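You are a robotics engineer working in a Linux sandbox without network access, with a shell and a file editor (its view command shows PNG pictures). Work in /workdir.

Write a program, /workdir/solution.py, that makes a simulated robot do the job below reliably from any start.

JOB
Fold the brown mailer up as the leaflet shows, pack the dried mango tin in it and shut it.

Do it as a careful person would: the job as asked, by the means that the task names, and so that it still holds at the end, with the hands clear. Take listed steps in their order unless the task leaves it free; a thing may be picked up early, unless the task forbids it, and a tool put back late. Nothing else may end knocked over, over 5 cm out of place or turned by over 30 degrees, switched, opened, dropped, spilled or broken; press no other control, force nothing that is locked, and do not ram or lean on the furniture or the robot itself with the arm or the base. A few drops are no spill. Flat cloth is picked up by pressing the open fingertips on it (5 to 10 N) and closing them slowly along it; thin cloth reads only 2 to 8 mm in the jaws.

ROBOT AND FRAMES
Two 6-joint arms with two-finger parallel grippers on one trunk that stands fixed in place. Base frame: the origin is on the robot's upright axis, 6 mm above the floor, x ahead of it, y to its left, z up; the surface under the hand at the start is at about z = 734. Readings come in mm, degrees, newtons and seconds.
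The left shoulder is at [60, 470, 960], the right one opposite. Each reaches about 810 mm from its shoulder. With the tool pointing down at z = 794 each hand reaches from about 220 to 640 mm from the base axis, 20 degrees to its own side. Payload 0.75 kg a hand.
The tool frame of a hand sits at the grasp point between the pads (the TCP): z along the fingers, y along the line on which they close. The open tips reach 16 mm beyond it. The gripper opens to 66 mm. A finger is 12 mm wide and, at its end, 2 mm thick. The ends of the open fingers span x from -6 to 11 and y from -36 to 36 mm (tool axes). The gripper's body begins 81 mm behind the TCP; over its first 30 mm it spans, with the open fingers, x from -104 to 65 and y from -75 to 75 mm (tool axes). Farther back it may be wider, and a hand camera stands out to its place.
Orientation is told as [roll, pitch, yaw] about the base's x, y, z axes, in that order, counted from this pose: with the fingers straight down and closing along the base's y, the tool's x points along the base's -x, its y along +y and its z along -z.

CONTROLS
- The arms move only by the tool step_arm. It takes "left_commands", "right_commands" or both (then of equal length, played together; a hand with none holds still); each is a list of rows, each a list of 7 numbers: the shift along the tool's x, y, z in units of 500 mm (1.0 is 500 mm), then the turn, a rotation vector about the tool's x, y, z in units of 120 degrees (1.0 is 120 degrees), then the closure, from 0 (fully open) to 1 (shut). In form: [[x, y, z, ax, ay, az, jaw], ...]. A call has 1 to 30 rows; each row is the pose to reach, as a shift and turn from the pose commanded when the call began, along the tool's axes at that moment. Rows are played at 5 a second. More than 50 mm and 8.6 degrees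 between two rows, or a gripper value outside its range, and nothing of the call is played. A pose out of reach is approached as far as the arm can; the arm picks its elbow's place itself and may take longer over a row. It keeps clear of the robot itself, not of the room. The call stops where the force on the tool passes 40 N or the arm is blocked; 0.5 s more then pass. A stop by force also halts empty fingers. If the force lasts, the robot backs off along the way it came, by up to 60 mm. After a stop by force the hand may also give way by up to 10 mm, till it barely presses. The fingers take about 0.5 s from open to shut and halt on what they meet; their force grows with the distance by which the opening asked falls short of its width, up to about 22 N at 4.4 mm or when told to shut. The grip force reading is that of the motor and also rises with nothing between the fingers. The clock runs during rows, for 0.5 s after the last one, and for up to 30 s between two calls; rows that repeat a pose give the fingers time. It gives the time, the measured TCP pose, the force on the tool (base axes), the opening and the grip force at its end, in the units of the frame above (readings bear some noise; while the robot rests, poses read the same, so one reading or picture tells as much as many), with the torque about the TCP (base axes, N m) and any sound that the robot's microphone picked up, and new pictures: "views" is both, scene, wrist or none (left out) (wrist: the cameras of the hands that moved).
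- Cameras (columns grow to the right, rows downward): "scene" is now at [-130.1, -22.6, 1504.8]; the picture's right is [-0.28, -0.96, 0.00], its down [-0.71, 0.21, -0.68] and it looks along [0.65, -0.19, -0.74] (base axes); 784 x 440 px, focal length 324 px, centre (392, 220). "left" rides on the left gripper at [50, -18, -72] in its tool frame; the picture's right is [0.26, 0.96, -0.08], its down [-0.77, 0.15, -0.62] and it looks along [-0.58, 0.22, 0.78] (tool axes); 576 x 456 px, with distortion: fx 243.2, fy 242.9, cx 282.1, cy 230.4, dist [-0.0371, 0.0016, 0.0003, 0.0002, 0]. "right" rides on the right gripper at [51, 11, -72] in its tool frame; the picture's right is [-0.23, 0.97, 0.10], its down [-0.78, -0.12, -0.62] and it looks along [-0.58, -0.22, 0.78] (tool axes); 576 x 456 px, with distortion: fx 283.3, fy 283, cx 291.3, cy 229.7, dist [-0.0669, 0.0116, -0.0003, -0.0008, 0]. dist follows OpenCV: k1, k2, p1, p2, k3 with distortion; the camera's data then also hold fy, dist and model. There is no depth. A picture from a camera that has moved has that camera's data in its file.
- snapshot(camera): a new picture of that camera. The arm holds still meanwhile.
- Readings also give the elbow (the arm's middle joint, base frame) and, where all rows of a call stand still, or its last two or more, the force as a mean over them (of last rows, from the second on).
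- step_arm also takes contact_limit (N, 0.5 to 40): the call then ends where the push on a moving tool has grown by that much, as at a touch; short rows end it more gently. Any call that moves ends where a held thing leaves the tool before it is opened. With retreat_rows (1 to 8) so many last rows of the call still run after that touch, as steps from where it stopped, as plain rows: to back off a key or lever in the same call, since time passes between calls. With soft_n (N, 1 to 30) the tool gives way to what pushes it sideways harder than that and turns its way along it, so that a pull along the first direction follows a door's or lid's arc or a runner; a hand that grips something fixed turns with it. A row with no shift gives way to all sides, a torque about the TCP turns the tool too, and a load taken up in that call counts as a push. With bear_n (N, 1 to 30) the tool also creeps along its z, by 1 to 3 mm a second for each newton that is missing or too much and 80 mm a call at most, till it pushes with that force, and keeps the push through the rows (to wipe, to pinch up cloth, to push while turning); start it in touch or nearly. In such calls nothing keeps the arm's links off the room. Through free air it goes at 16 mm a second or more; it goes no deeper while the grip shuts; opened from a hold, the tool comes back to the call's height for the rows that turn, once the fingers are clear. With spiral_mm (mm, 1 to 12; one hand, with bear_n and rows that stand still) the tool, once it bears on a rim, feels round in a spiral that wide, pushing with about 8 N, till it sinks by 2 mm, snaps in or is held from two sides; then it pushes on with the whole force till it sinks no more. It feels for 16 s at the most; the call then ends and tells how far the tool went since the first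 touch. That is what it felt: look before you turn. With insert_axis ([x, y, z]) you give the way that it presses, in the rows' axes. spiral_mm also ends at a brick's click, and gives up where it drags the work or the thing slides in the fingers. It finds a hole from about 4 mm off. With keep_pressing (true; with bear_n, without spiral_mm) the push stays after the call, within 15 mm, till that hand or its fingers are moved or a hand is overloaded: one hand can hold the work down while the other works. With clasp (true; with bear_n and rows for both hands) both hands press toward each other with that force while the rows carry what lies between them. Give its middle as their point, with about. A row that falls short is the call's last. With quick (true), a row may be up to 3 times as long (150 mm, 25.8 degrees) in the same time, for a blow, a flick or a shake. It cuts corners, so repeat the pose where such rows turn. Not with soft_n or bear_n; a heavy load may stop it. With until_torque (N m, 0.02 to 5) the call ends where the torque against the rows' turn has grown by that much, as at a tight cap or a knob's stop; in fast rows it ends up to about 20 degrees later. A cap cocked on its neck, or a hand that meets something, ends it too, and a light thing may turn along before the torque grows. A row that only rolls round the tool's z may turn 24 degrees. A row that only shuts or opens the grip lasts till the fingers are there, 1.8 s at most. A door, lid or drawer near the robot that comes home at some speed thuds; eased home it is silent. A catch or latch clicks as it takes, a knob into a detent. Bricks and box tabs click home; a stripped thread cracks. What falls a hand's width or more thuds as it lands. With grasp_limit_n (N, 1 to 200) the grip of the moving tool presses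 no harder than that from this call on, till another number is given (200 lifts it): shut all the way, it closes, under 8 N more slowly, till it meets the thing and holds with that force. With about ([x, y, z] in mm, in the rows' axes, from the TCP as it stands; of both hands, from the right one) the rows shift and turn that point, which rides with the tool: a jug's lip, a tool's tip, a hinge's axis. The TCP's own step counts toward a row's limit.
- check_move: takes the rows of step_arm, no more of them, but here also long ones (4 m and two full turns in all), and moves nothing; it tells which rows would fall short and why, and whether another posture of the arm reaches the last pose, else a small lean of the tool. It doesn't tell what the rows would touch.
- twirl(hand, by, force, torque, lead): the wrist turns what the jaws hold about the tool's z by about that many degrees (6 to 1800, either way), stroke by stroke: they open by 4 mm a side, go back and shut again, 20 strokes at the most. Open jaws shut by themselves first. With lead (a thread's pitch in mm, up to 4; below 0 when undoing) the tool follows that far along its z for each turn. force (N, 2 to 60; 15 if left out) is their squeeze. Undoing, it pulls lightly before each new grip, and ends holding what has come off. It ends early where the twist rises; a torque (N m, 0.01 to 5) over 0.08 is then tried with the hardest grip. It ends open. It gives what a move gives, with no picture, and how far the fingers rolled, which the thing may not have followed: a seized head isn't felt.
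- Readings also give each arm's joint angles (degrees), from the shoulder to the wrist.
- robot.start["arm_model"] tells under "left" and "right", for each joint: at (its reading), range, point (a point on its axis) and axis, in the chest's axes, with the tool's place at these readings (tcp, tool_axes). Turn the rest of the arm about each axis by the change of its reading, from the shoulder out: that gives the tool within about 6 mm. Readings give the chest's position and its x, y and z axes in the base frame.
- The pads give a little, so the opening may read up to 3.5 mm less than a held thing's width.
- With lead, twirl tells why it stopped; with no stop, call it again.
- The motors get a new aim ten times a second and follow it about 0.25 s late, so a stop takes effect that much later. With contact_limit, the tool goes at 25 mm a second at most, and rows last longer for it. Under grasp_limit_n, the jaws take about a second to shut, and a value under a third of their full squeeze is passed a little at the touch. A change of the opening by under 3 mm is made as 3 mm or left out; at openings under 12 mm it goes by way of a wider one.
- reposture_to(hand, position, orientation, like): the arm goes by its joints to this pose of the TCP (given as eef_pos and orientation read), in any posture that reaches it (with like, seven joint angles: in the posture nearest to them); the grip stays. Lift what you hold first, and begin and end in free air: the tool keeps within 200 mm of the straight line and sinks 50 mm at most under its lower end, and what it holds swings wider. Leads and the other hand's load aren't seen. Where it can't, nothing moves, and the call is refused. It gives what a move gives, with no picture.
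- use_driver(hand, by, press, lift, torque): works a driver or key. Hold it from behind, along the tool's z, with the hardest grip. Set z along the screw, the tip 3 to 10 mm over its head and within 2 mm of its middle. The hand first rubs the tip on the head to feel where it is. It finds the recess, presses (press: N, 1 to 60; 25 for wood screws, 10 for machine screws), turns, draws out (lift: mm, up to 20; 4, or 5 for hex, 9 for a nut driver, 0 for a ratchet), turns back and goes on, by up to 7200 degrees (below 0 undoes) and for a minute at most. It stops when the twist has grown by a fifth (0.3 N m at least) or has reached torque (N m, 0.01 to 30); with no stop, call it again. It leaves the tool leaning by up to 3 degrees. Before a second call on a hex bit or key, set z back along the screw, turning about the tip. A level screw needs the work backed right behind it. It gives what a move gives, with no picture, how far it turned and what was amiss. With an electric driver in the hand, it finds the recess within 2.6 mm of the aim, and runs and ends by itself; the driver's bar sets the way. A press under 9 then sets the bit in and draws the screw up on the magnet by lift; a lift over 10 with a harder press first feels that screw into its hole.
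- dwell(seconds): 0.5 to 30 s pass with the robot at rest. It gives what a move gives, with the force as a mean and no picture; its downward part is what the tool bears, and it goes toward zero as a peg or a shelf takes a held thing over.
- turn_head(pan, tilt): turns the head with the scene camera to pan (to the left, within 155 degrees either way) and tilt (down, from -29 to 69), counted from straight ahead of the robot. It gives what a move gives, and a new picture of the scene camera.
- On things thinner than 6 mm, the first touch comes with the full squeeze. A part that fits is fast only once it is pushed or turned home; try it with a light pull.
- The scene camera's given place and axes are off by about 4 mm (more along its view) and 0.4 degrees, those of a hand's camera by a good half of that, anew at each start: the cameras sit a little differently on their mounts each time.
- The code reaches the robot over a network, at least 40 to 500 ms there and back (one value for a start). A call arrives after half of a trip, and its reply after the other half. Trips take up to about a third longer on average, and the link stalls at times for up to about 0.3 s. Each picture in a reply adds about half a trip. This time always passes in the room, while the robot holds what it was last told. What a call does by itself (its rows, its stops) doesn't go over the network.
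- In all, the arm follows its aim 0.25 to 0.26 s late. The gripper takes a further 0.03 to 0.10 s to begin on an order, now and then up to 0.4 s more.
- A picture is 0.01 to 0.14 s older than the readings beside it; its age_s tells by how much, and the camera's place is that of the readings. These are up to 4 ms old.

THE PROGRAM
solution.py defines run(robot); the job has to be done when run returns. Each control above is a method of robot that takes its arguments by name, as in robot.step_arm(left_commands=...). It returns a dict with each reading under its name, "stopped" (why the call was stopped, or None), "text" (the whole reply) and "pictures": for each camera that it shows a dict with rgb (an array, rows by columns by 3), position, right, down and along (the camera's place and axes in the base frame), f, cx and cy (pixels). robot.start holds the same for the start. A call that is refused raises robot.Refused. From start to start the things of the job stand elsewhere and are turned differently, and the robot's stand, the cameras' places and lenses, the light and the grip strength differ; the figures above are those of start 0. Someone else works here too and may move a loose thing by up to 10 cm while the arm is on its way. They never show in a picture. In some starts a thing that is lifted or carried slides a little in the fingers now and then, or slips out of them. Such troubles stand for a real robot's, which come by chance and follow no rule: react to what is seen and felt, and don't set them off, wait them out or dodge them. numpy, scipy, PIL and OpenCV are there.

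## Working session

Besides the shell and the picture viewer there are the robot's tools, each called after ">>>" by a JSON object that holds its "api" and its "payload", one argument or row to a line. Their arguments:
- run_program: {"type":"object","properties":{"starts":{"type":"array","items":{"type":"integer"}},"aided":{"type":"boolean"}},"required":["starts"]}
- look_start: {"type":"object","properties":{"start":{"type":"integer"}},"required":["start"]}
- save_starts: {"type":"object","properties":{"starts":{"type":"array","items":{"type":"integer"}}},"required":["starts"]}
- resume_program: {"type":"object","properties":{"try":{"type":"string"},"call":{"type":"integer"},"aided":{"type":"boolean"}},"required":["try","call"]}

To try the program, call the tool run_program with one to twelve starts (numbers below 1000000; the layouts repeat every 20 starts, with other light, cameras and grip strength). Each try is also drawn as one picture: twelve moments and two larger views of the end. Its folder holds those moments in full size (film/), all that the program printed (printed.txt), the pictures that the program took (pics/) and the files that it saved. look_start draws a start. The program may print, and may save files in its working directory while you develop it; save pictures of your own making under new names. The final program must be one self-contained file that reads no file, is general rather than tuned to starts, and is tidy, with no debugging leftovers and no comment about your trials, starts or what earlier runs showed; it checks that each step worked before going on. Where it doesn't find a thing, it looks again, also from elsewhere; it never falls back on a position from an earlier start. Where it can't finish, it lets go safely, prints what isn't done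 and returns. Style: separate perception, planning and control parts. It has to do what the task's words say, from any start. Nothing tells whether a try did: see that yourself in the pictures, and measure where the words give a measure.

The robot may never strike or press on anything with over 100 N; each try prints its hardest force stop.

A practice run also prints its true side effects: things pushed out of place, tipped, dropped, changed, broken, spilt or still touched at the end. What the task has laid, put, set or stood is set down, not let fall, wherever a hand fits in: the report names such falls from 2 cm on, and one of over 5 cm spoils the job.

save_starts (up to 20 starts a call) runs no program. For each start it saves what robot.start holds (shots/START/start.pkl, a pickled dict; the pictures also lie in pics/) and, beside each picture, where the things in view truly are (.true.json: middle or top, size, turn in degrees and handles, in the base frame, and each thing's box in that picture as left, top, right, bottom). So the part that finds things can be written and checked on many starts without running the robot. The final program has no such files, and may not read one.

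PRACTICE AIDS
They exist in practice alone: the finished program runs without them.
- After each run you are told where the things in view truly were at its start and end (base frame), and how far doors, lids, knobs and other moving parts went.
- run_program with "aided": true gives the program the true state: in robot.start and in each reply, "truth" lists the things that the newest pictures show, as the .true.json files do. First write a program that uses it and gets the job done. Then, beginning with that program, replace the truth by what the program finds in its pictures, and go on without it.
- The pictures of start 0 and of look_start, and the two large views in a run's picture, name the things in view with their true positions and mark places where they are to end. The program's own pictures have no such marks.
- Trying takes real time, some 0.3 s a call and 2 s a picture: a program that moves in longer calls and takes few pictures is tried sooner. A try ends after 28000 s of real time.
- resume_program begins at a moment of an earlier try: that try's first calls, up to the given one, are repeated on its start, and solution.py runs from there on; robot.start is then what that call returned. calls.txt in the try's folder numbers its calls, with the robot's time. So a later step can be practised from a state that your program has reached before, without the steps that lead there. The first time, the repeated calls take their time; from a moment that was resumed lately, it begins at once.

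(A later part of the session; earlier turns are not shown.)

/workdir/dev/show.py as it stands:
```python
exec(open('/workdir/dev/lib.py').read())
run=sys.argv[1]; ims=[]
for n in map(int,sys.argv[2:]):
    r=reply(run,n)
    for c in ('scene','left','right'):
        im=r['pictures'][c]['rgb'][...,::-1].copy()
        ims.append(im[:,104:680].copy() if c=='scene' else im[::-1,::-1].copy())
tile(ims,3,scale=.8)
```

```bash
cd /workdir && cat src/55_choose.py
```

```text
# ======================================================================================
# Planning: choosing among poses and places.  A cost of 0 is roomy; one of 100 is tight.
# ======================================================================================
BLANK_MIDDLE, LID_MIDDLE = 55 * Y, 165 * Y
WORK_X, TIN_CLEAR_OF_DECK = 390., DECK_EDGE + 78
NO_POINTS = np.zeros((0, 3))
RAISED_FIRST = MOVED_BY[EDGE_PANEL, PANEL['front']] | MOVED_BY[EDGE_PANEL, PANEL['back']]


def lack(distance, margin):
    return np.maximum(margin - distance, 0) ** 2


def squared(mailer):
    """The mailer midway between the arms, at the nearest quarter turn."""
    yaw = mailer.yaw - wrap(mailer.yaw, 90)
    return mailer.placed(WORK_X, -65 * cos(yaw), yaw)


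def remoteness(mailer, goal):
    miss = np.r_[(mailer.world(BLANK_MIDDLE) - goal.world(BLANK_MIDDLE))[:2], wrap(mailer.yaw - goal.yaw)]
    return norm(miss / [25, 15, 4]) ** 2


def thinned(points, spacing=10):
    return points[np.unique(np.round(points / spacing), axis=0, return_index=True)[1]]


def body(hand, pose):
    return hand_points(hand, round(pose.gap)) @ pose.R.T + pose.p


def strain(hand, p, R):
    """The cost of nearing the joints' limits, a straight wrist or a straight arm."""
    q, spare = solve_joints(hand, p, R)
    room = np.minimum(q - JOINT_LOW, JOINT_HIGH - q)
    return lack(room * [1, 2, 1, .5, 1, 1], 15).sum(-1) + lack(abs(q[..., 4]), 18) + lack(spare, 15)


def crowding(hand, pose, points, margin, fingers=True):
    """The cost of a hand's nearing these points."""
    points = (points - pose.p) @ pose.R
    points = points[(abs(points - [-20, 0, -125]) < np.add([88, 76, 125], margin)).all(1)]
    boxes = hand_boxes(hand, round(pose.gap))[0 if fingers else 8:]
    nearest = box_distance(points, boxes).min(initial=margin)
    return lack(nearest, margin) + 20 * lack(nearest, 6)


def slid(mailer, shift, yaw):
    """The mailer shifted, and turned about the middle of its blank."""
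    turned = mailer.placed(0, 0, mailer.yaw + yaw)
    return mailer.placed(*(mailer.world(BLANK_MIDDLE) + shift - turned.world(BLANK_MIDDLE))[:2], turned.yaw)


class Planner:
    def __init__(self, belief):
        self.belief = belief

    def tin_points(self, place=None):
        place = self.belief.tin if place is None else place
        if place is None:
            return NO_POINTS
        return on_table(place, self.belief.x[2], grid(np.linspace(-.5, .5, 7), [-.5, 0, .5], [0, .5, 1]) * TIN)

    def room(self, hand, pose):
        """The cost of a hand's nearing the table, the robot's deck or the leaflet."""
        points, height, site = body(hand, pose), self.belief.x[2], self.belief.site
        cost = lack(points[32:, 2].min() - height, 12) + lack(box_distance(points, DECK).min(), 20)
        return cost + (lack(site.from_leaflet(points, height).min(), 25) if site else 0)

    def effort(self, hand, poses):
        return max(strain(hand, pose.p, pose.R) + self.room(hand, pose) for pose in poses)

    def footing(self, mailer):
        """The cost of the mailer's nearing the leaflet or the table's edge."""
        site, rim = self.belief.site, mailer.locate(EDGE_PANEL[::4], EDGE_POINT[::4])
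        inland = site.inland(rim)
        return (lack(site.from_leaflet(rim, mailer.origin[2]).min(), 20) + lack(inland, 20).mean() / 20
                + lack(inland[EDGE_PANEL[::4] == 0].min(), 20) / 10)

    def route(self, hand, start, goal, obstacles):
        """Poses between which the arm can swing by its joints from start to goal."""
        lifts = np.multiply([(0, 0, 0), (0, 0, 45), (0, 70, 20), (0, 20, 100), (-45, 0, 85), (0, 100, 160)], [1, SIDE[hand], 1])
        stops = [shifted(pose, lift) for pose in (start, goal) for lift in lifts]

        @lru_cache(maxsize=None)
        def leg(first, second):
            a, b, total = stops[first], stops[second], 0
            (qa, _), (qb, _) = solve_joints(hand, a.p, a.R), solve_joints(hand, b.p, b.R)
            for share in np.linspace(0, 1, int(norm(b.p - a.p) / 15 + norm(qb - qa) / 15) + 2)[1:-1]:
                chain = Chain(hand, qa + (qb - qa) * share)
                pose = Pose(chain.tip, chain.R, a.gap + (b.gap - a.gap) * share)
                total += (self.room(hand, pose) + crowding(hand, pose, obstacles, 20) + 1
                          + lack(body(hand, pose)[:, 2].min() - self.belief.x[2], 12))
            return total + strain(hand, b.p, b.R) / 10 * (first != second)

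        last = len(lifts)
        way = min(([0, i, last + k, last] for i, k in product(range(last), repeat=2)),
                  key=lambda way: sum(map(leg, way, way[1:])) + 3 * len(set(way)))
        return [stops[k] for k in dict.fromkeys(way)][1:]

    def detour(self, hand, start, goal):
        """A low path for the tin, in the mailer's frame, that keeps off the tray, the leaflet and the deck."""
        mailer, middle = self.belief.mailer, blend(start, goal, .5)
        card = thinned(mailer.surface(), 15)
        card = card[card[:, 2] > mailer.origin[2] + 12]

        def cost(way):
            poses = [blend(a, b, share) for a, b in zip(way, way[1:]) for share in (.2, .5, .8)] + way[1:2]
            tips = np.array([pose.p for pose in poses])
            gaps = (self.belief.site.from_leaflet(tips, mailer.origin[2]), tips[:, 0] - DECK_EDGE,
                    norm(tips[:, None, :2] - card[:, :2], axis=-1).min(1, initial=80))
            return sum(self.effort(hand, [pose]) for pose in poses) + lack(np.array(gaps), 80).sum() + norm(way[1].p - middle.p) / 5

        shifts = grid(*[np.arange(-120, 121, 30)] * 2, [0])
        return [in_mailer(pose, mailer) for pose in min(([start, shifted(middle, shift), goal] for shift in shifts), key=cost)]

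    def holder(self, hand, spots, states, other_poses):
        """How to press on one of these spots, clear of the other hand and of the card as it moves."""
        mailer = states[0]
        other = thinned(np.vstack([body(OTHER[hand], in_world(pose, mailer)) for pose in other_poses]))
        card = thinned(np.vstack([state.surface() for state in states] + [self.tin_points()]))
        card = card[card[:, 2] > mailer.origin[2] + 10]

        def cost(pose):
            pose = in_world(pose, mailer)
            return (self.effort(hand, [pose, shifted(pose, HOVER * Z)]) + crowding(hand, pose, other, 30) / 4
                    + crowding(hand, pose, card, 16) / 2)

        options = [Pose(np.r_[spot, CARD + 1], attitude(hand, -mailer.yaw, lean, back), 0, -HOLD * Z)
                   for spot, lean, back in product(spots, (40, 30, 20, 10, 0), (0, 15))]
        return min(options, key=cost)

    def turning_place(self, goal):
        """The blank's state at the place nearest to goal where it has room to turn to the goal's yaw."""
        yaws = wrap(self.belief.mailer.yaw - goal.yaw) * np.linspace(0, 1, 9)

        def cost(shift):
            return norm(shift) / 3 + max(map(self.footing, [goal] + [slid(goal, shift, yaw) for yaw in yaws]))

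        return slid(goal, min(grid(np.arange(-75, 151, 25), np.arange(-150, 151, 25), [0]), key=cost), 0)

    def drag(self, goal):
        """The next stroke that slides the flat blank toward goal: a spot for each hand, and the blank's states."""
        mailer, goal = self.belief.mailer, self.turning_place(goal)
        shift, yaw = goal.world(BLANK_MIDDLE) - mailer.world(BLANK_MIDDLE), wrap(goal.yaw - mailer.yaw)
        spots = np.vstack([grid([-60, 0, 60], [-84, -30, 30, 83, 135, 195], [CARD + 1]),
                           grid([-112, 112], [-81, -30, 30, 81], [CARD + 1]), grid([-98, 98], [165], [CARD + 1])])
        apart, options = norm(spots[:, None] - spots, axis=-1), []
        soles = np.array([norm(PANELS[k].outline - spot[:2], axis=1).mean() for k, spot in zip(panel_at(spots), spots)])
        slip = ((soles[:, None] + soles) / (apart + 1)) ** 2
        for share, angle in product((1, .5, 0), {np.clip(yaw, -most, most) for most in (65, 45, 25, 0)}):
            states = [slid(mailer, shift * share * t, angle * t) for t in np.linspace(0, 1, 13)]
            lagging = [slid(mailer, shift * share * t, angle * t / 2) for t in (.25, .5, .75, 1)]
            cost = max(map(self.footing, states + lagging)) - share * norm(shift) - 2.5 * abs(angle)
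            single = {hand: np.array([self.effort(hand, [drag_pose(hand, state, spot) for state in states[::6]])
                                      + sum(lack(self.belief.site.inland(state.world(spot)), 35) for state in states[::4])
                                      for spot in spots]) for hand in HANDS}
            y = np.array([state.world(spots)[:, 1] for state in states])
            pairs = (single['left'][:, None] + single['right'] + lack((y[:, :, None] - y[:, None]).min(0), 80)
                     + lack(apart, 170) / 50 + slip * (abs(angle) + 10) * 2)
            left, right = np.unravel_index(pairs.argmin(), pairs.shape)
            options.append((cost + pairs.min(), {'left': spots[left], 'right': spots[right]}, states))
            for hand in HANDS if angle == 0 else ():
                alone = single[hand] + norm(spots - BLANK_MIDDLE, axis=1) / 20
                options.append((cost + alone.min() + 30, {hand: spots[alone.argmin()]}, states))
        return min((option for option in options if norm(option[2][-1].state - mailer.state) > 1),
                   key=lambda option: option[0])[1:]

    def cramp(self, mailer, trials, tin, enough=np.inf):
        """The cost of taking the trial poses where the mailer lies, summed till it is enough."""
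        rim = mailer.locate(EDGE_PANEL, EDGE_POINT)
        cost = (remoteness(mailer, squared(mailer)) + self.footing(mailer) + lack(rim[RAISED_FIRST, 0].min() - DECK_EDGE, 25)
                + lack(norm(rim[::4, None] - tin, axis=-1).min(initial=25), 25))
        if mailer['back'] < 40:
            cost += lack(self.belief.site.inland(mailer.world(LID_MIDDLE)), 30) + lack(abs(self.overhang(mailer)), 38)
        for hand, pose in trials:
            if cost < enough:
                pose = in_world(pose, mailer)
                cost += (self.effort(hand, [shifted(pose, dx * X) for dx in (-8, 8)]) + crowding(hand, pose, tin, 25)) / 3
        return cost

    def overhang(self, mailer):
        """How far the end of the flat lid lies beyond the table's edge."""
        return -self.belief.site.inland(mailer.world(272 * Y))

    def station(self, mailer, trials, tin=NO_POINTS, least=np.inf):
        """The cost and the state of the mailer's best place for these trials; no state if none costs under least."""
        home, best = squared(mailer), None
        for yaw in (0, -8, 8, -16, 16, -24, 24):
            poses = trials(slid(home, 0, yaw))
            for shift in sorted(grid(np.arange(-90, 121, 15), np.arange(-120, 121, 20), [0]), key=norm):
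                state = slid(home, shift, yaw)
                if remoteness(state, home) < least and (cost := self.cramp(state, poses, tin, least)) < least:
                    least, best = cost, state
        return least, best

    def crosswise_station(self):
        """Where the flat blank should lie: with its lid toward one arm and its front toward the other."""
        mailer = self.belief.mailer
        options = [self.station(mailer.placed(0, 0, yaw), crosswise_trials) for yaw in (0, 180)]
        return min(options, key=lambda option: option[0] + abs(wrap(option[1].yaw - mailer.yaw)) / 3)[1]

    def lengthwise_stations(self):
        """Where the tray will lie, with its front toward the robot, for each of the later steps; with their trials."""
        tray = self.belief.mailer.bent(WALLS_UP).placed(0, 0, -90)
        steps = [partial(ear_trials, ear) for ear in EARS] + [partial(*pair) for pair in product((side_trials, wing_trials), (-1, 1))]
        return [(self.station(tray, trials)[1], trials) for trials in steps + [lid_trials]]

    def roomier_station(self, trials):
        """A place for the tray that is clearly better for these trials than where it lies, or None."""
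        mailer, tin = self.belief.mailer, self.tin_points()
        state = self.station(mailer, trials, tin, self.cramp(mailer, trials(mailer), tin) - 30)[1]
        return state if state and remoteness(mailer, state) > .5 else None

    def tin_grips(self, places):
        """The ways of holding the tin at each of these places in turn, cheapest first: cost, hand, poses."""
        options = []
        for hand, flip, lean in product(HANDS, (0, 180), (-20, 0, 10, 20, 30)):
            poses = [tin_grip(hand, place + flip * Z, self.belief.x[2], lean) for place in places]
            rolls = [solve_joints(hand, pose.p, pose.R)[0][5] for pose in poses]
            cost = self.effort(hand, poses + [shifted(pose, 70 * Z) for pose in poses])
            options.append((cost + abs(lean) / 5 + np.abs(rolls).max() / 30 + lack(-np.ptp(rolls), -150), hand, flip, lean))
        return min(options)

    def packing_grip(self, pose):
        """The hand and its grip, in the mailer's frame, for a tin that is to go from this pose to the middle of the tray."""
        mailer = self.belief.mailer
        card = thinned(mailer.surface())

        def cost(option):
            hand, grip = option
            poses = [in_world(step, mailer) for step in (grip, stray_grip(grip, pose))]
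            return self.effort(hand, poses) + sum(crowding(hand, step, card, 15, False) + 20 * step.R[2, 2] for step in poses)

        return min(((hand, tray_grip(hand, mailer, flip, lean)) for hand, flip, lean in product(HANDS, (0, 180), range(-30, 31, 10))),
                   key=cost)

    def parking(self, stations):
        """A place for the tin, out of the way of the work at these stations and handy for packing; None if it is there."""
        site, tin, height = self.belief.site, self.belief.tin, self.belief.x[2]
        states = [self.belief.mailer] + [state for state, _ in stations]
        box = states[-1].place
        busy = [slid(a, (b.world(BLANK_MIDDLE) - a.world(BLANK_MIDDLE)) * t, wrap(b.yaw - a.yaw) * r).surface()
                for a, b in zip(states[:2], states[1:]) for t, r in grid(np.linspace(0, 1, 4), np.linspace(0, 1, 7))]
        for state, trials in stations:
            busy += [state.surface()] + [body(hand, in_world(pose, state)) for hand, pose in trials(state)]
        busy = thinned(np.vstack(busy), 25)
        busy = busy[busy[:, 2] < height + 70]

        def hindrance(place):
            near = box_distance((busy - np.r_[place[:2], height]) @ about(Z, place[2]), TIN_BOX).min()
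            return lack(near, 40) / 4 + lack(site.from_leaflet(tin_corners(place, height), height).min(), 30)

        def handling(place):
            return min(self.tin_grips([place, box + flip * Z])[0] for flip in (0, 180))

        least, best = hindrance(tin) + handling(tin) - 50, None
        places = grid(np.arange(TIN_CLEAR_OF_DECK, 620, 25), np.arange(-500, 501, 25), tin[2] + np.arange(-90, 90, 22.5))
        stretch = np.min([np.maximum(norm((places - at)[:, :2], axis=1), norm((tin - at)[:2])) for at in SHOULDER.values()], 0)
        places = places[(site.inland(places) > 40) & (norm((places - box)[:, :2], axis=1) > 220) & (stretch <= max(stretch.min(), 650))]
        costs = np.array([hindrance(place) + lack(site.inland(tin_corners(place, height)).min(), 45) / 4
                          + norm((place - tin) / [25, 25, 15]) for place in places])
        for k in np.argsort(costs)[:150]:
            if costs[k] < least and (cost := costs[k] + handling(places[k]) + self.tin_grips([tin, places[k]])[0]) < least:
                least, best = cost, places[k]
        return best


def drag_pose(hand, mailer, spot):
    return Pose(mailer.world(spot), attitude(hand, lean=35), 0, -12 * Z)


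def crosswise_trials(mailer):
    """The farthest poses that creasing the tuck and raising the walls ask for."""
    front, back = hand_at(mailer, -Y), hand_at(mailer, Y)
    return [(back, spatula(back, Y, 280 * Y)), (back, overfold_path(back, Hinge(FLAT, 'back', 24))[-1]),
            (front, spatula(front, -Y, -125 * Y)), (front, overfold_path(front, Hinge(FLAT, 'front', 24))[-1]),
            (back, spatula(back, Y, 276 * Y, lean=18)), (front, Pose(LID_MIDDLE, attitude(front, -mailer.yaw, 40)))]


def ear_trials(ear, mailer):
    hand = hand_at(mailer, ear[1] * X)
    return [(hand, pose) for pose in ear_path(hand, mailer, ear)[1:-1:4]]


def side_trials(side, mailer):
    hand = hand_at(mailer, side * X)
    return [(hand, loosen_path(hand, side)[0]), (hand, rolling_paths(hand, side)[3][-1]), (hand, seat_path(hand, side)[0]),
            (OTHER[hand], clamp_path(OTHER[hand], mailer, -side)[3]), (OTHER[hand], wall_pinch(OTHER[hand], mailer, 10))]


def wing_trials(side, mailer):
    hand = hand_at(mailer, side * X)
    return [(hand, pose) for pose in wing_path(hand, mailer, side)[0][::13]] + [(OTHER[hand], prop_path(OTHER[hand], -side)[0])]


def lid_trials(mailer):
    hand = 'left' if mailer.origin[1] > 0 else 'right'
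    return [(hand, pose) for pose in shutting_path(hand, mailer)[::3] + pressing_path(hand)[-1:]]


def drag_paths(spots, states):
    """Each hand presses on its spot, pulls along against the table's friction and keeps the blank taut."""
    paths, middle = {}, np.mean(list(spots.values()), 0)
    for hand, spot in spots.items():
        paths[hand] = [drag_pose(hand, b, spot)._replace(
            push=4 * unit(b.world(spot) - a.world(spot)) + b.axes @ unit(spot - middle) * 1.5 - 12 * Z)
            for a, b in zip(states, states[1:])]
    return paths
```

```bash
cd /workdir && cat dev/tr.py; python3 dev/tr.py 116_start137 right 76 89; python3 dev/tr.py 116_start137 left 76 89; python3 dev/show.py 116_start137 78 89
```

```text
# tr.py run hand a b : lower/outer fingertip in the mailer's frame, per call
exec(open('/workdir/dev/lib.py').read())
run,h=sys.argv[1],sys.argv[2]; L=runlog(run)
for n in range(int(sys.argv[3]),int(sys.argv[4])+1):
    r=L[n]; B=Belief(); B.x=r['state'][0]['x']; m=B.mailer; p,R=B.true_pose(h,read_joints(r,h)); d=r['state'][1][h]; pa,Ra=B.true_pose(h,d['q'])
    print(n,len(r.get('call',(0,{}))[1].get(h+'_commands',[])),'tip',m.local(p+SIDE[h]*R[:,1]*r[h+'_width']/2).round(1),'aim',m.local(pa+SIDE[h]*Ra[:,1]*d['gap']/2).round(1),'F',(np.array(r[h+'_wrist_force'])@m.axes).round(),'q5 %.0f'%read_joints(r,h)[4],true_text(r))
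76 14 tip [  21.1 -125.4   12.5] aim [  24.  -124.5   16.5] F [ 0. -0.  1.] q5 49 [373 -62 747 y-1 t0] li8 tu67
77 0 tip [  21.7 -125.9   12. ] aim [  24.  -124.5   16.5] F [0. 0. 3.] q5 49 [373 -62 747 y-1 t0] li8 tu67
78 1 tip [  20.3 -126.7    9.6] aim [  22.6 -125.3   14.1] F [0. 1. 2.] q5 49 [373 -62 747 y-1 t0] li8 tu67
79 0 tip [  20.3 -126.7    9.6] aim [  22.6 -125.3   14.1] F [0. 1. 2.] q5 49 [373 -62 762 y-2 t8] li8 tu67
80 0 tip [  20.3 -126.7    9.6] aim [  22.6 -125.3   14.1] F [-0.  0.  2.] q5 49 [373 -62 762 y-2 t8] li8 tu67
81 6 tip [  22.5 -105.8    0.6] aim [  24.  -102.5    4.5] F [-4. -2.  2.] q5 48 [373 -62 762 y-2 t8] li8 tu67
82 0 tip [  22.5 -105.8    0.6] aim [  24.  -102.5    4.5] F [-4. -2.  2.] q5 48 [373 -61 747 y-1 t0] li8
83 30 tip [ 12.  -24.5  25.6] aim [ 24.  -30.9  30.9] F [1. 0. 2.] q5 43 [373 -61 747 y-1 t0] li8
84 2 tip [ 11.6 -24.3  23.4] aim [ 24.  -30.5  29.3] F [1. 2. 2.] q5 44 [373 -61 747 y-1 t0] li8
85 0 tip [ 11.3 -24.5  22.6] aim [ 24.  -30.5  29.3] F [0. 0. 2.] q5 44 [373 -61 747 y-1 t0] li8
86 0 tip [ 11.3 -24.5  22.6] aim [ 24.  -30.5  29.3] F [-0.  0.  2.] q5 44 [373 -61 747 y-1 t0] li8 tu67
87 0 tip [ 14.  -26.7  22.5] aim [ 24.  -30.5  29.3] F [ 0. -2.  3.] q5 44 [369 -108 765 y-1 t13] fr6 ba17 li34 tu67
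88 0 tip [ 14.  -26.7  22.5] aim [ 24.  -30.5  29.3] F [-0.  0.  2.] q5 44 [352 -228 748 y0 t1] ba5 li16 tu67
89 1 tip [ 14.2 -26.6  23.5] aim [ 24.2 -30.4  30.3] F [-0.  0.  2.] q5 44 [352 -228 748 y0 t1] ba5 li16 tu67
76 0 tip [  0.4 257.2 172.7] aim [ -0.4 256.1 172.4] F [-0. -1. -3.] q5 53 [373 -62 747 y-1 t0] li8 tu67
77 15 tip [ 22.5 128.4  24.2] aim [ 24. 128.  29.] F [-4.  5.  1.] q5 53 [373 -62 747 y-1 t0] li8 tu67
78 1 tip [ 24.  126.6  24.5] aim [ 24.  127.4  29.3] F [-5.  6.  1.] q5 53 [373 -62 747 y-1 t0] li8 tu67
79 4 tip [ 21.7 127.1   3.6] aim [ 24.  127.9   0.4] F [-4.  5. 14.] q5 50 [373 -62 762 y-2 t8] li8 tu67
80 6 tip [ 22.3 127.1   3.2] aim [ 24. 128.   4.] F [ 4. -6. 18.] q5 50 [373 -62 762 y-2 t8] li8 tu67
81 0 tip [ 22.3 127.1   3.2] aim [ 24. 128.   4.] F [ 5. -5. 18.] q5 50 [373 -62 762 y-2 t8] li8 tu67
82 25 tip [23.7 18.6  4.3] aim [24. 18.  4.] F [ 3. -3. 21.] q5 33 [373 -61 747 y-1 t0] li8
83 30 tip [23.2 18.2  3.9] aim [24. 18.  4.] F [-1.  3. 21.] q5 33 [373 -61 747 y-1 t0] li8
84 2 tip [23.2 18.2  3.9] aim [24. 18.  4.] F [-0.  2. 23.] q5 33 [373 -61 747 y-1 t0] li8
85 7 tip [24.2 18.9 22.5] aim [24. 18. 29.] F [ 6. -6. -4.] q5 35 [373 -61 747 y-1 t0] li8
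86 20 tip [ 11.5 250.   28.4] aim [ 14.  251.5  32. ] F [-4.  1.  3.] q5 52 [373 -61 747 y-1 t0] li8 tu67
87 30 tip [ 16.6 105.9 138.3] aim [ 14.  101.9 141.6] F [-4.  6.  1.] q5 44 [369 -108 765 y-1 t13] fr6 ba17 li34 tu67
88 24 tip [-1.  46.6 38.2] aim [14.  58.5 39.5] F [-4.  4.  2.] q5 39 [352 -228 748 y0 t1] ba5 li16 tu67
89 1 tip [-0.9 46.6 38.2] aim [14.  58.6 39.4] F [-2.  3.  2.] q5 39 [352 -228 748 y0 t1] ba5 li16 tu67
```

```bash
cd /workdir && cat src/50_plan.py
```

```text
# ======================================================================================
# Planning: the paths of the fingers, in the mailer's own frame
# ======================================================================================
HOLD, FEEL, CREASE_TORQUE = 20., 4., 1.3
HOVER, AJAR = 25., 7.
WALL_RADIUS, EARS_TOUCH = 38., 136.
EARS = [(ear, side) for side in (1, -1) for ear in ('front ear', 'back ear')]
LID_UP = {'back': 7, 'lid': 3}
WALLS_UP = {'front': 87, 'back': 77, 'lid': -12, 'tuck': 50, **dict(zip(EARS, (-12, -4) * 2))}


def attitude(hand, heading=0., lean=0., back=0., spin=0.):
    """Tool axes: leaning to the hand's own side and back toward the robot, then turned by heading."""
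    s = SIDE[hand]
    return about(Z, heading) @ about(X, -s * lean) @ about(Y, -back) @ about(Z, -s * spin) * [-1, 1, -1]


def rest_pose(hand):
    return Pose(np.array([270, 370 * SIDE[hand], 975.]), attitude(hand, spin=70), OPEN)


def watch_pose(hand, focus):
    return Pose(np.array([max(focus[0] - 25, 290), focus[1] + 190 * SIDE[hand], focus[2] + 180]),
                attitude(hand, 0, 34, -3, 70), OPEN)


def hand_at(mailer, direction):
    """The hand on the side to which this direction of the mailer points."""
    return 'left' if (mailer.axes @ direction)[1] > 0 else 'right'


def in_world(pose, mailer):
    return Pose(mailer.world(pose.p), mailer.axes @ pose.R, pose.gap, mailer.axes @ pose.push)


def in_mailer(pose, mailer):
    return Pose(mailer.local(pose.p), mailer.axes.T @ pose.R, pose.gap, mailer.axes.T @ pose.push)


def shifted(pose, shift):
    return Pose(pose.p + shift, pose.R, pose.gap)


def tin_grip(hand, place, height, lean):
    """Across the tin's width, leaning along its length."""
    R = attitude(hand, place[2] - 90, lean, spin=90)
    return Pose(np.r_[place[:2], height + 21] + 11 * R[:, 2], R, OPEN)


def tray_grip(hand, mailer, flip, lean):
    return in_mailer(tin_grip(hand, mailer.place + flip * Z, mailer.origin[2], lean), mailer)


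class Hinge:
    """Polar coordinates round one crease, at some place along it."""

    def __init__(self, mailer, name, along):
        own, panel = mailer.unplaced(), PANELS[PANEL[name]]
        self.centre = own.locate(panel.parent, panel.pivot + along * abs(np.cross(panel.out, Z)))
        self.out, self.up = own.R[panel.parent] @ panel.out, own.R[panel.parent][:, 2]
        self.torque = CREASE_TORQUE * np.ptp(panel.outline @ np.cross(panel.out, Z)[:2])

    def radial(self, angle):
        return cos(angle) * self.out + sin(angle) * self.up

    def at(self, radius, angle, behind=0.):
        return self.centre + radius * self.radial(angle) - behind * self.radial(angle + 90)


def spatula(hand, out, tip, gap=OPEN, push=np.zeros(3), lean=54, back=0):
    """A hand that leans toward out, with the tip of its lower finger at tip."""
    R = attitude(hand, atan2(out[1], out[0]) - 90 * SIDE[hand], lean, back)
    return Pose(tip - SIDE[hand] * R[:, 1] * gap / 2, R, gap, push)


def prise_paths(hand, lean, force):
    """Slide along the table against the end of the flat lid; lift it by friction; let go."""
    hinge, lever, arc = Hinge(FLAT, 'back', 0), 210, 160

    def pose(beyond, rise, inward=0., upward=0., lean=lean):
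        angle = rise / lever / RAD
        return spatula(hand, Y, hinge.at(lever + beyond, angle), lean=lean,
                       push=upward * hinge.radial(angle + 90) - inward * hinge.radial(angle))

    lift = [pose(-5, 2 * share - 1, force, FEEL * (share - 1)) for share in np.linspace(.2, 1, 6) ** 2]
    lift += [pose(-5 - 2 * share, arc * share, force, hinge.torque / lever * min(4 * share, 1))
             for share in np.linspace(np.sqrt(2.5 / arc), 1, 9) ** 2]
    return [pose(9, 0, 0, -FEEL), pose(-5, -1, force, -FEEL)], lift, [pose(14, arc * .9), pose(16, 22, lean=54)]


def bending_path(hand, mailer, reach, height):
    """Reach under the end of the lid at this height, and bend the lid up so that it stays off the table."""
    hinge = Hinge(mailer, 'back', 0)
    return ([spatula(hand, Y, hinge.at(reach + beyond, 0) + height * Z) for beyond in (60, 8)]
            + fold_path(hand, hinge, reach, 10, 40, gap=OPEN) + [spatula(hand, Y, hinge.at(reach + beyond, 7)) for beyond in (2, 75)])


def chain_path(hand, mailer):
    """Lift the end of the lid till the hand fits under it; then get down to its crease, where a push bends the back wall."""
    hinge = Hinge(mailer, 'back', 14)
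    return ([spatula(hand, Y, hinge.at(radius, 0) + 5.5 * Z, AJAR) for radius in (195, 153)]
            + fold_path(hand, hinge, 148, 12, 76)
            + [spatula(hand, Y, hinge.at(radius, angle), AJAR) for radius, angle in ((108, 46), (72, 25))]
            + [fold_pose(hand, hinge, radius, angle) for radius, angle in ((63, 30), (60, 50), (54, 70), (WALL_RADIUS, 90))])


def wall_pinch(hand, mailer, lean=0):
    """Astride the top of the front wall."""
    top = Hinge(mailer, 'front', -45 * SIDE[hand]).at(54, mailer['front'])
    return Pose(top - 20 * Z, attitude(hand, 90, lean, spin=90), 0)


def tilted(pose, side):
    """Lift the mailer a little, one of its sides more than the other."""
    return Pose(pose.p + 15 * Z, about(Y, -3 * side) @ pose.R, pose.gap)


def ear_path(hand, mailer, ear):
    """Reach low behind an ear, sweep it far enough round to spring back square, and leave upward."""
    hinge = Hinge(mailer, ear, 76 if ear[0] == 'back ear' else -76)
    out, rise, path = ear[1] * X, 40 * max(hinge.up[2] - cos(WALLS_UP['back']), 0), []
    for angle in np.linspace(mailer[ear] - 22 - rise, 162, 12):
        back = np.interp(angle, (30, 120), (0, 15) if ear[0] == 'back ear' else (18, 0))
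        height = max(np.interp(angle, (0, 80, 160), (11, 16, 13)) + rise * sin(angle), 6)
        tip = np.r_[hinge.at(40, angle, 2 + 4 * abs(cos(angle)))[:2], height]
        path.append(spatula(hand, out, tip, AJAR, hinge.radial(angle + 90) * hinge.torque / 40, 48, back))
    entry = [shifted(path[0], (beyond + rise) * out + height * Z) for beyond, height in ((34, 30), (28, 0))]
    return entry + path + [shifted(path[-3], 50 * Z + 10 * out)]


def clamp_path(hand, mailer, side):
    """Pinch one back ear, bare or inside its wall, and push it down to draw the back wall upright; ease off; let go."""
    ear, first, path = PANEL['back ear', side], mailer['back'], []
    R = FLAT.bent({'back': 90, ('back ear', side): 90}).R[ear].T @ attitude(hand, 90 - 90 * side - 90 * SIDE[hand], 0, 32)
    for wall, rise, gap, down in ((0, 50, 36, 0), (0, 0, 36, 0), (0, 0, 0, 0), (88, 0, 0, 4), (88, 0, 0, 14),
                                  (85, -3, 0, 0), (85, -3, 36, 0), (85, 55, 36, 0)):
        own = mailer.unplaced().bent({'back': max(wall, first)})
        path.append(Pose(own.locate(ear, [120 * side, 77, CARD / 2]) + rise * Z, own.R[ear] @ R, gap, -down * Z))
    return path


def loosen_path(hand, side):
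    """Reach under a side that is held off the table, and bend it so that it stays off."""
    hinge, out = Hinge(FLAT, ('outer', side), -30), side * X
    path = [spatula(hand, out, hinge.at(radius, 0) + 5 * Z) for radius in (132, 96)]
    return path + fold_path(hand, hinge, 94, 14, 55, gap=OPEN) + [spatula(hand, out, hinge.at(135, 32))]


def standing_path(hand, mailer, side):
    """Stand a side up, by its far part while it is straight and by its outer wall once it is bent;
    then open the jaws so that the lower finger passes well outside its top creases."""
    hinge, out = Hinge(FLAT, ('outer', side), -20), side * X
    if mailer['top', side] + mailer['inner', side] > 30:
        path = fold_path(hand, hinge, 40, mailer['outer', side], 85)
        return [shifted(path[0], 45 * out)] + path + [spatula(hand, out, np.array([99 * side, -20, 40]), 25)]
    return ([spatula(hand, out, hinge.at(radius, 0) + 5 * Z, AJAR) for radius in (135, 100)]
            + [fold_pose(hand, hinge, radius, angle) for radius, angle in ((90, 20), (82, 45), (78, 68), (70, 88))]
            + [spatula(hand, out, np.array([107 * side, -20, 44]), 42, -2 * out)])


def rolling_paths(hand, side):
    """Astride a standing side: tip its upper part over; roll that down and squeeze; rock it, should its tabs
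    catch on the floor; stroke them into the slots; let go."""
    def astride(*rows):
        return [spatula(hand, side * X, np.array([u * side, v, z]), gap, -push * side * X - down * Z, lean, back)
                for u, v, z, gap, lean, back, push, down in rows]

    return (astride((92, -20, 37, 55, 54, 0, 3, 0), (92, -20, 30, 51, 32, 6, 3, 2), (92, -20, 30, 51, 32, 6, 1, 2)),
            astride((92, -18, 27, 45, 18, 12, 1, 2), (92, -15, 21, 42, 8, 17, .5, 2), (92, -14, 13, 34, 3, 17, 0, 2),
                    (92, -14, 12, 20, 2, 17, 0, 1), (88, -14, 12, 0, 0, 17, 0, 1)),
            astride((88, -14, 13, 0, 9, 17, 0, 0), (88, -14, 12, 0, 0, 17, 0, 1)),
            astride((88, -14, 11, 0, 0, 17, 0, 10), (88, -12, 6, 0, 0, 17, 0, 16)),
            astride((100, -12, 9, 24, 0, 17, 0, 0), (112, -12, 11, OPEN, 0, 17, 0, 0), (112, -20, 95, OPEN, 4, 17, 0, 0)))


def seat_path(hand, side):
    """Press on the inner edge of a rolled side wall's top with the back of a finger; its tip could wedge in the crease."""
    return [spatula(hand, side * X, np.array([72 * side, 0, z]), 0, -down * Z, 45, 10) for z, down in ((78, 0), (52, 8), (50, 27))]


def prop_path(hand, side):
    """Press on the floor, then straighten up till the side of the gripper props the lid."""
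    return [Pose(np.array([4 * side, -10, CARD + 1]), attitude(hand, 90 - 90 * side - 90 * SIDE[hand], 20, back, 90), 0, -HOLD * Z)
            for back in (13, 0)]


def wing_path(hand, mailer, side):
    """Reach behind a wing and sweep it round, following the lid as it gives way; then come back out."""
    def pose(angle, radius, load):
        lid = min(mailer['lid'], np.interp(angle, (95, 160), (mailer['lid'], -30)))
        hinge = Hinge(mailer.bent({'lid': lid}), ('wing', side), 165)
        return spatula(hand, side * X, hinge.at(radius, angle, 2 + 5 * abs(cos(angle))), AJAR,
                       load * hinge.radial(angle + 90) * hinge.torque / radius, 56, np.interp(angle, (60, 140), (0, 12)))

    first = mailer['wing', side] - 25
    path = [pose(angle, np.interp(angle, (90, 160), (31, 35)), k > 0) for k, angle in enumerate(np.linspace(first, 160, 13))]
    return [shifted(path[0], 35 * side * X)] + path, [pose(120, 34, 0), pose(80, 34, 0), pose(40, 60, 0)]


def packing_path(grip, side):
    """Take the tin low to the side of the tray, just over the wall, tilted clear of the lid and its wing, and down to the floor."""
    return [Pose(grip.p + [u * side, v, z], about(X, tilt) @ grip.R, 0, -down * Z) for u, v, z, tilt, down in (
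        (185, -38, 16, 0, 0), (175, -38, 74, 13, 0), (20, -38, 74, 13, 0), (0, -12, 72, 13, 0), (0, -6, 35, 8, 0),
        (0, 0, 12, 2, 0), (0, 2, CARD, 0, 6))]


def carried(pose, last):
    """The tin's bottom and axes with the hand at pose, if it lies in the middle of the tray with the hand at last."""
    axes = pose.R @ last.R.T
    return Pose(pose.p + axes @ (CARD * Z - last.p), axes)


def stray_grip(grip, pose):
    """A grip on the tin in the middle of the tray, carried over to where the tin lies."""
    (middle, home), (axes, _) = tin_frames([pose, 0 * pose])
    return Pose(middle + axes @ (grip.p + CARD * Z - home), axes @ grip.R, OPEN)


def lies_packed(pose):
    """Whether the tin lies flat in the tray, clear of where the wings and the tuck come down."""
    if pose is None or abs(pose[3]) > 8:
        return False
    u, v, _ = tin_corners(pose[:3], 0).T
    return abs(u).max() < 75 and v.min() > -46


def lies_against_wall(pose):
    """Whether the tin lies flat in the tray with no room for a finger at its side."""
    return abs(pose[3]) <= 8 and abs(pose[1]) > 14


def lid_pose(hand, tip, gap, tilt, lean, push=np.zeros(3)):
    """Jaws across the lid's creases, with the tip of the front finger at tip."""
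    R = about(X, tilt)
    return Pose(tip + R[:, 1] * gap / 2, R @ attitude(hand, 90, lean, spin=90), gap, push)


def nudging_path(hand, pose):
    """Press on the tin's top and slide it to the middle of the tray."""
    start, goal = (np.r_[spot, CARD + TIN[2]] for spot in (pose[:2], (0, 0)))
    return [lid_pose(hand, tip, 0, 10, 28, pull * unit(goal - start) - 6 * Z) for tip, pull in ((start, 0), (goal, 3))]


def shutting_path(hand, mailer):
    """Come down astride the lid's end so that one finger bends the tuck in; twist both down till the tuck is inside."""
    lids, tucks, gaps, downs, tilts, leans = np.array([
        (-40, mailer['tuck'], 55, 0, 6, 35), (-8, 80, 55, 2, 2, 30), (-3, 100, 50, 4, 2, 27), (4, 111, 35, 5, 8, 25),
        (16, 115, 34, 5, 20, 22), (30, 119, 33, 4, 28, 18), (45, 121, 34, 3, 30, 15), (58, 120, 36, 2, 33, 12),
        (70, 116, 38, 2, 38, 10)]).T
    path = [lid_pose(hand, Hinge(mailer.bent({'lid': lid}), 'tuck', -15 * SIDE[hand]).at(33, tuck, 2), gap,
                     np.interp(lid, lids, tilts), np.interp(lid, lids, leans), -down * Z)
            for lid, tuck, gap, down in zip(np.maximum(lids, mailer['lid']), tucks, gaps, downs)]
    return [shifted(path[0], 25 * Z)] + path


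def pressing_path(hand):
    """Swing the front finger off the tuck while the other one presses the lid home."""
    return [lid_pose(hand, np.array([-15 * SIDE[hand], v, z]) - about(X, tilt)[:, 1] * gap, gap, tilt, 12, -down * Z)
            for v, z, gap, tilt, down in ((-17, 77, 40, 22, 3), (-19, 71, 54, 6, 4), (-22, 57, 56, 0, 6), (-22, 55, 56, 0, 14))]


def braced(holder, path, share=.5):
    """The holding hand pushes back against a share of what the working hand pushes along the table."""
    return [holder._replace(push=holder.push - share * pose.push * [1, 1, 0]) for pose in path]


def fold_pose(hand, hinge, radius, angle, gap=AJAR):
    """Push a flap round its crease, against its spring."""
    return spatula(hand, hinge.out, hinge.at(radius, angle, 2), gap, hinge.radial(angle + 90) * hinge.torque / radius)


def fold_path(hand, hinge, radius, first, last, count=None, gap=AJAR):
    angles = np.linspace(first, last, count or int(abs(last - first) / 15) + 2)
    return [fold_pose(hand, hinge, radius, angle, gap) for angle in angles]


def overfold_path(hand, hinge):
    """Bend a wall far enough inward to spring back upright; toward the end its ears ride up on the side walls."""
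    path = fold_path(hand, hinge, WALL_RADIUS, EARS_TOUCH, 150, 4)
    return [pose._replace(push=pose.push * load) for pose, load in zip(path, (1, 1.5, 1.8, 1.8))]
```

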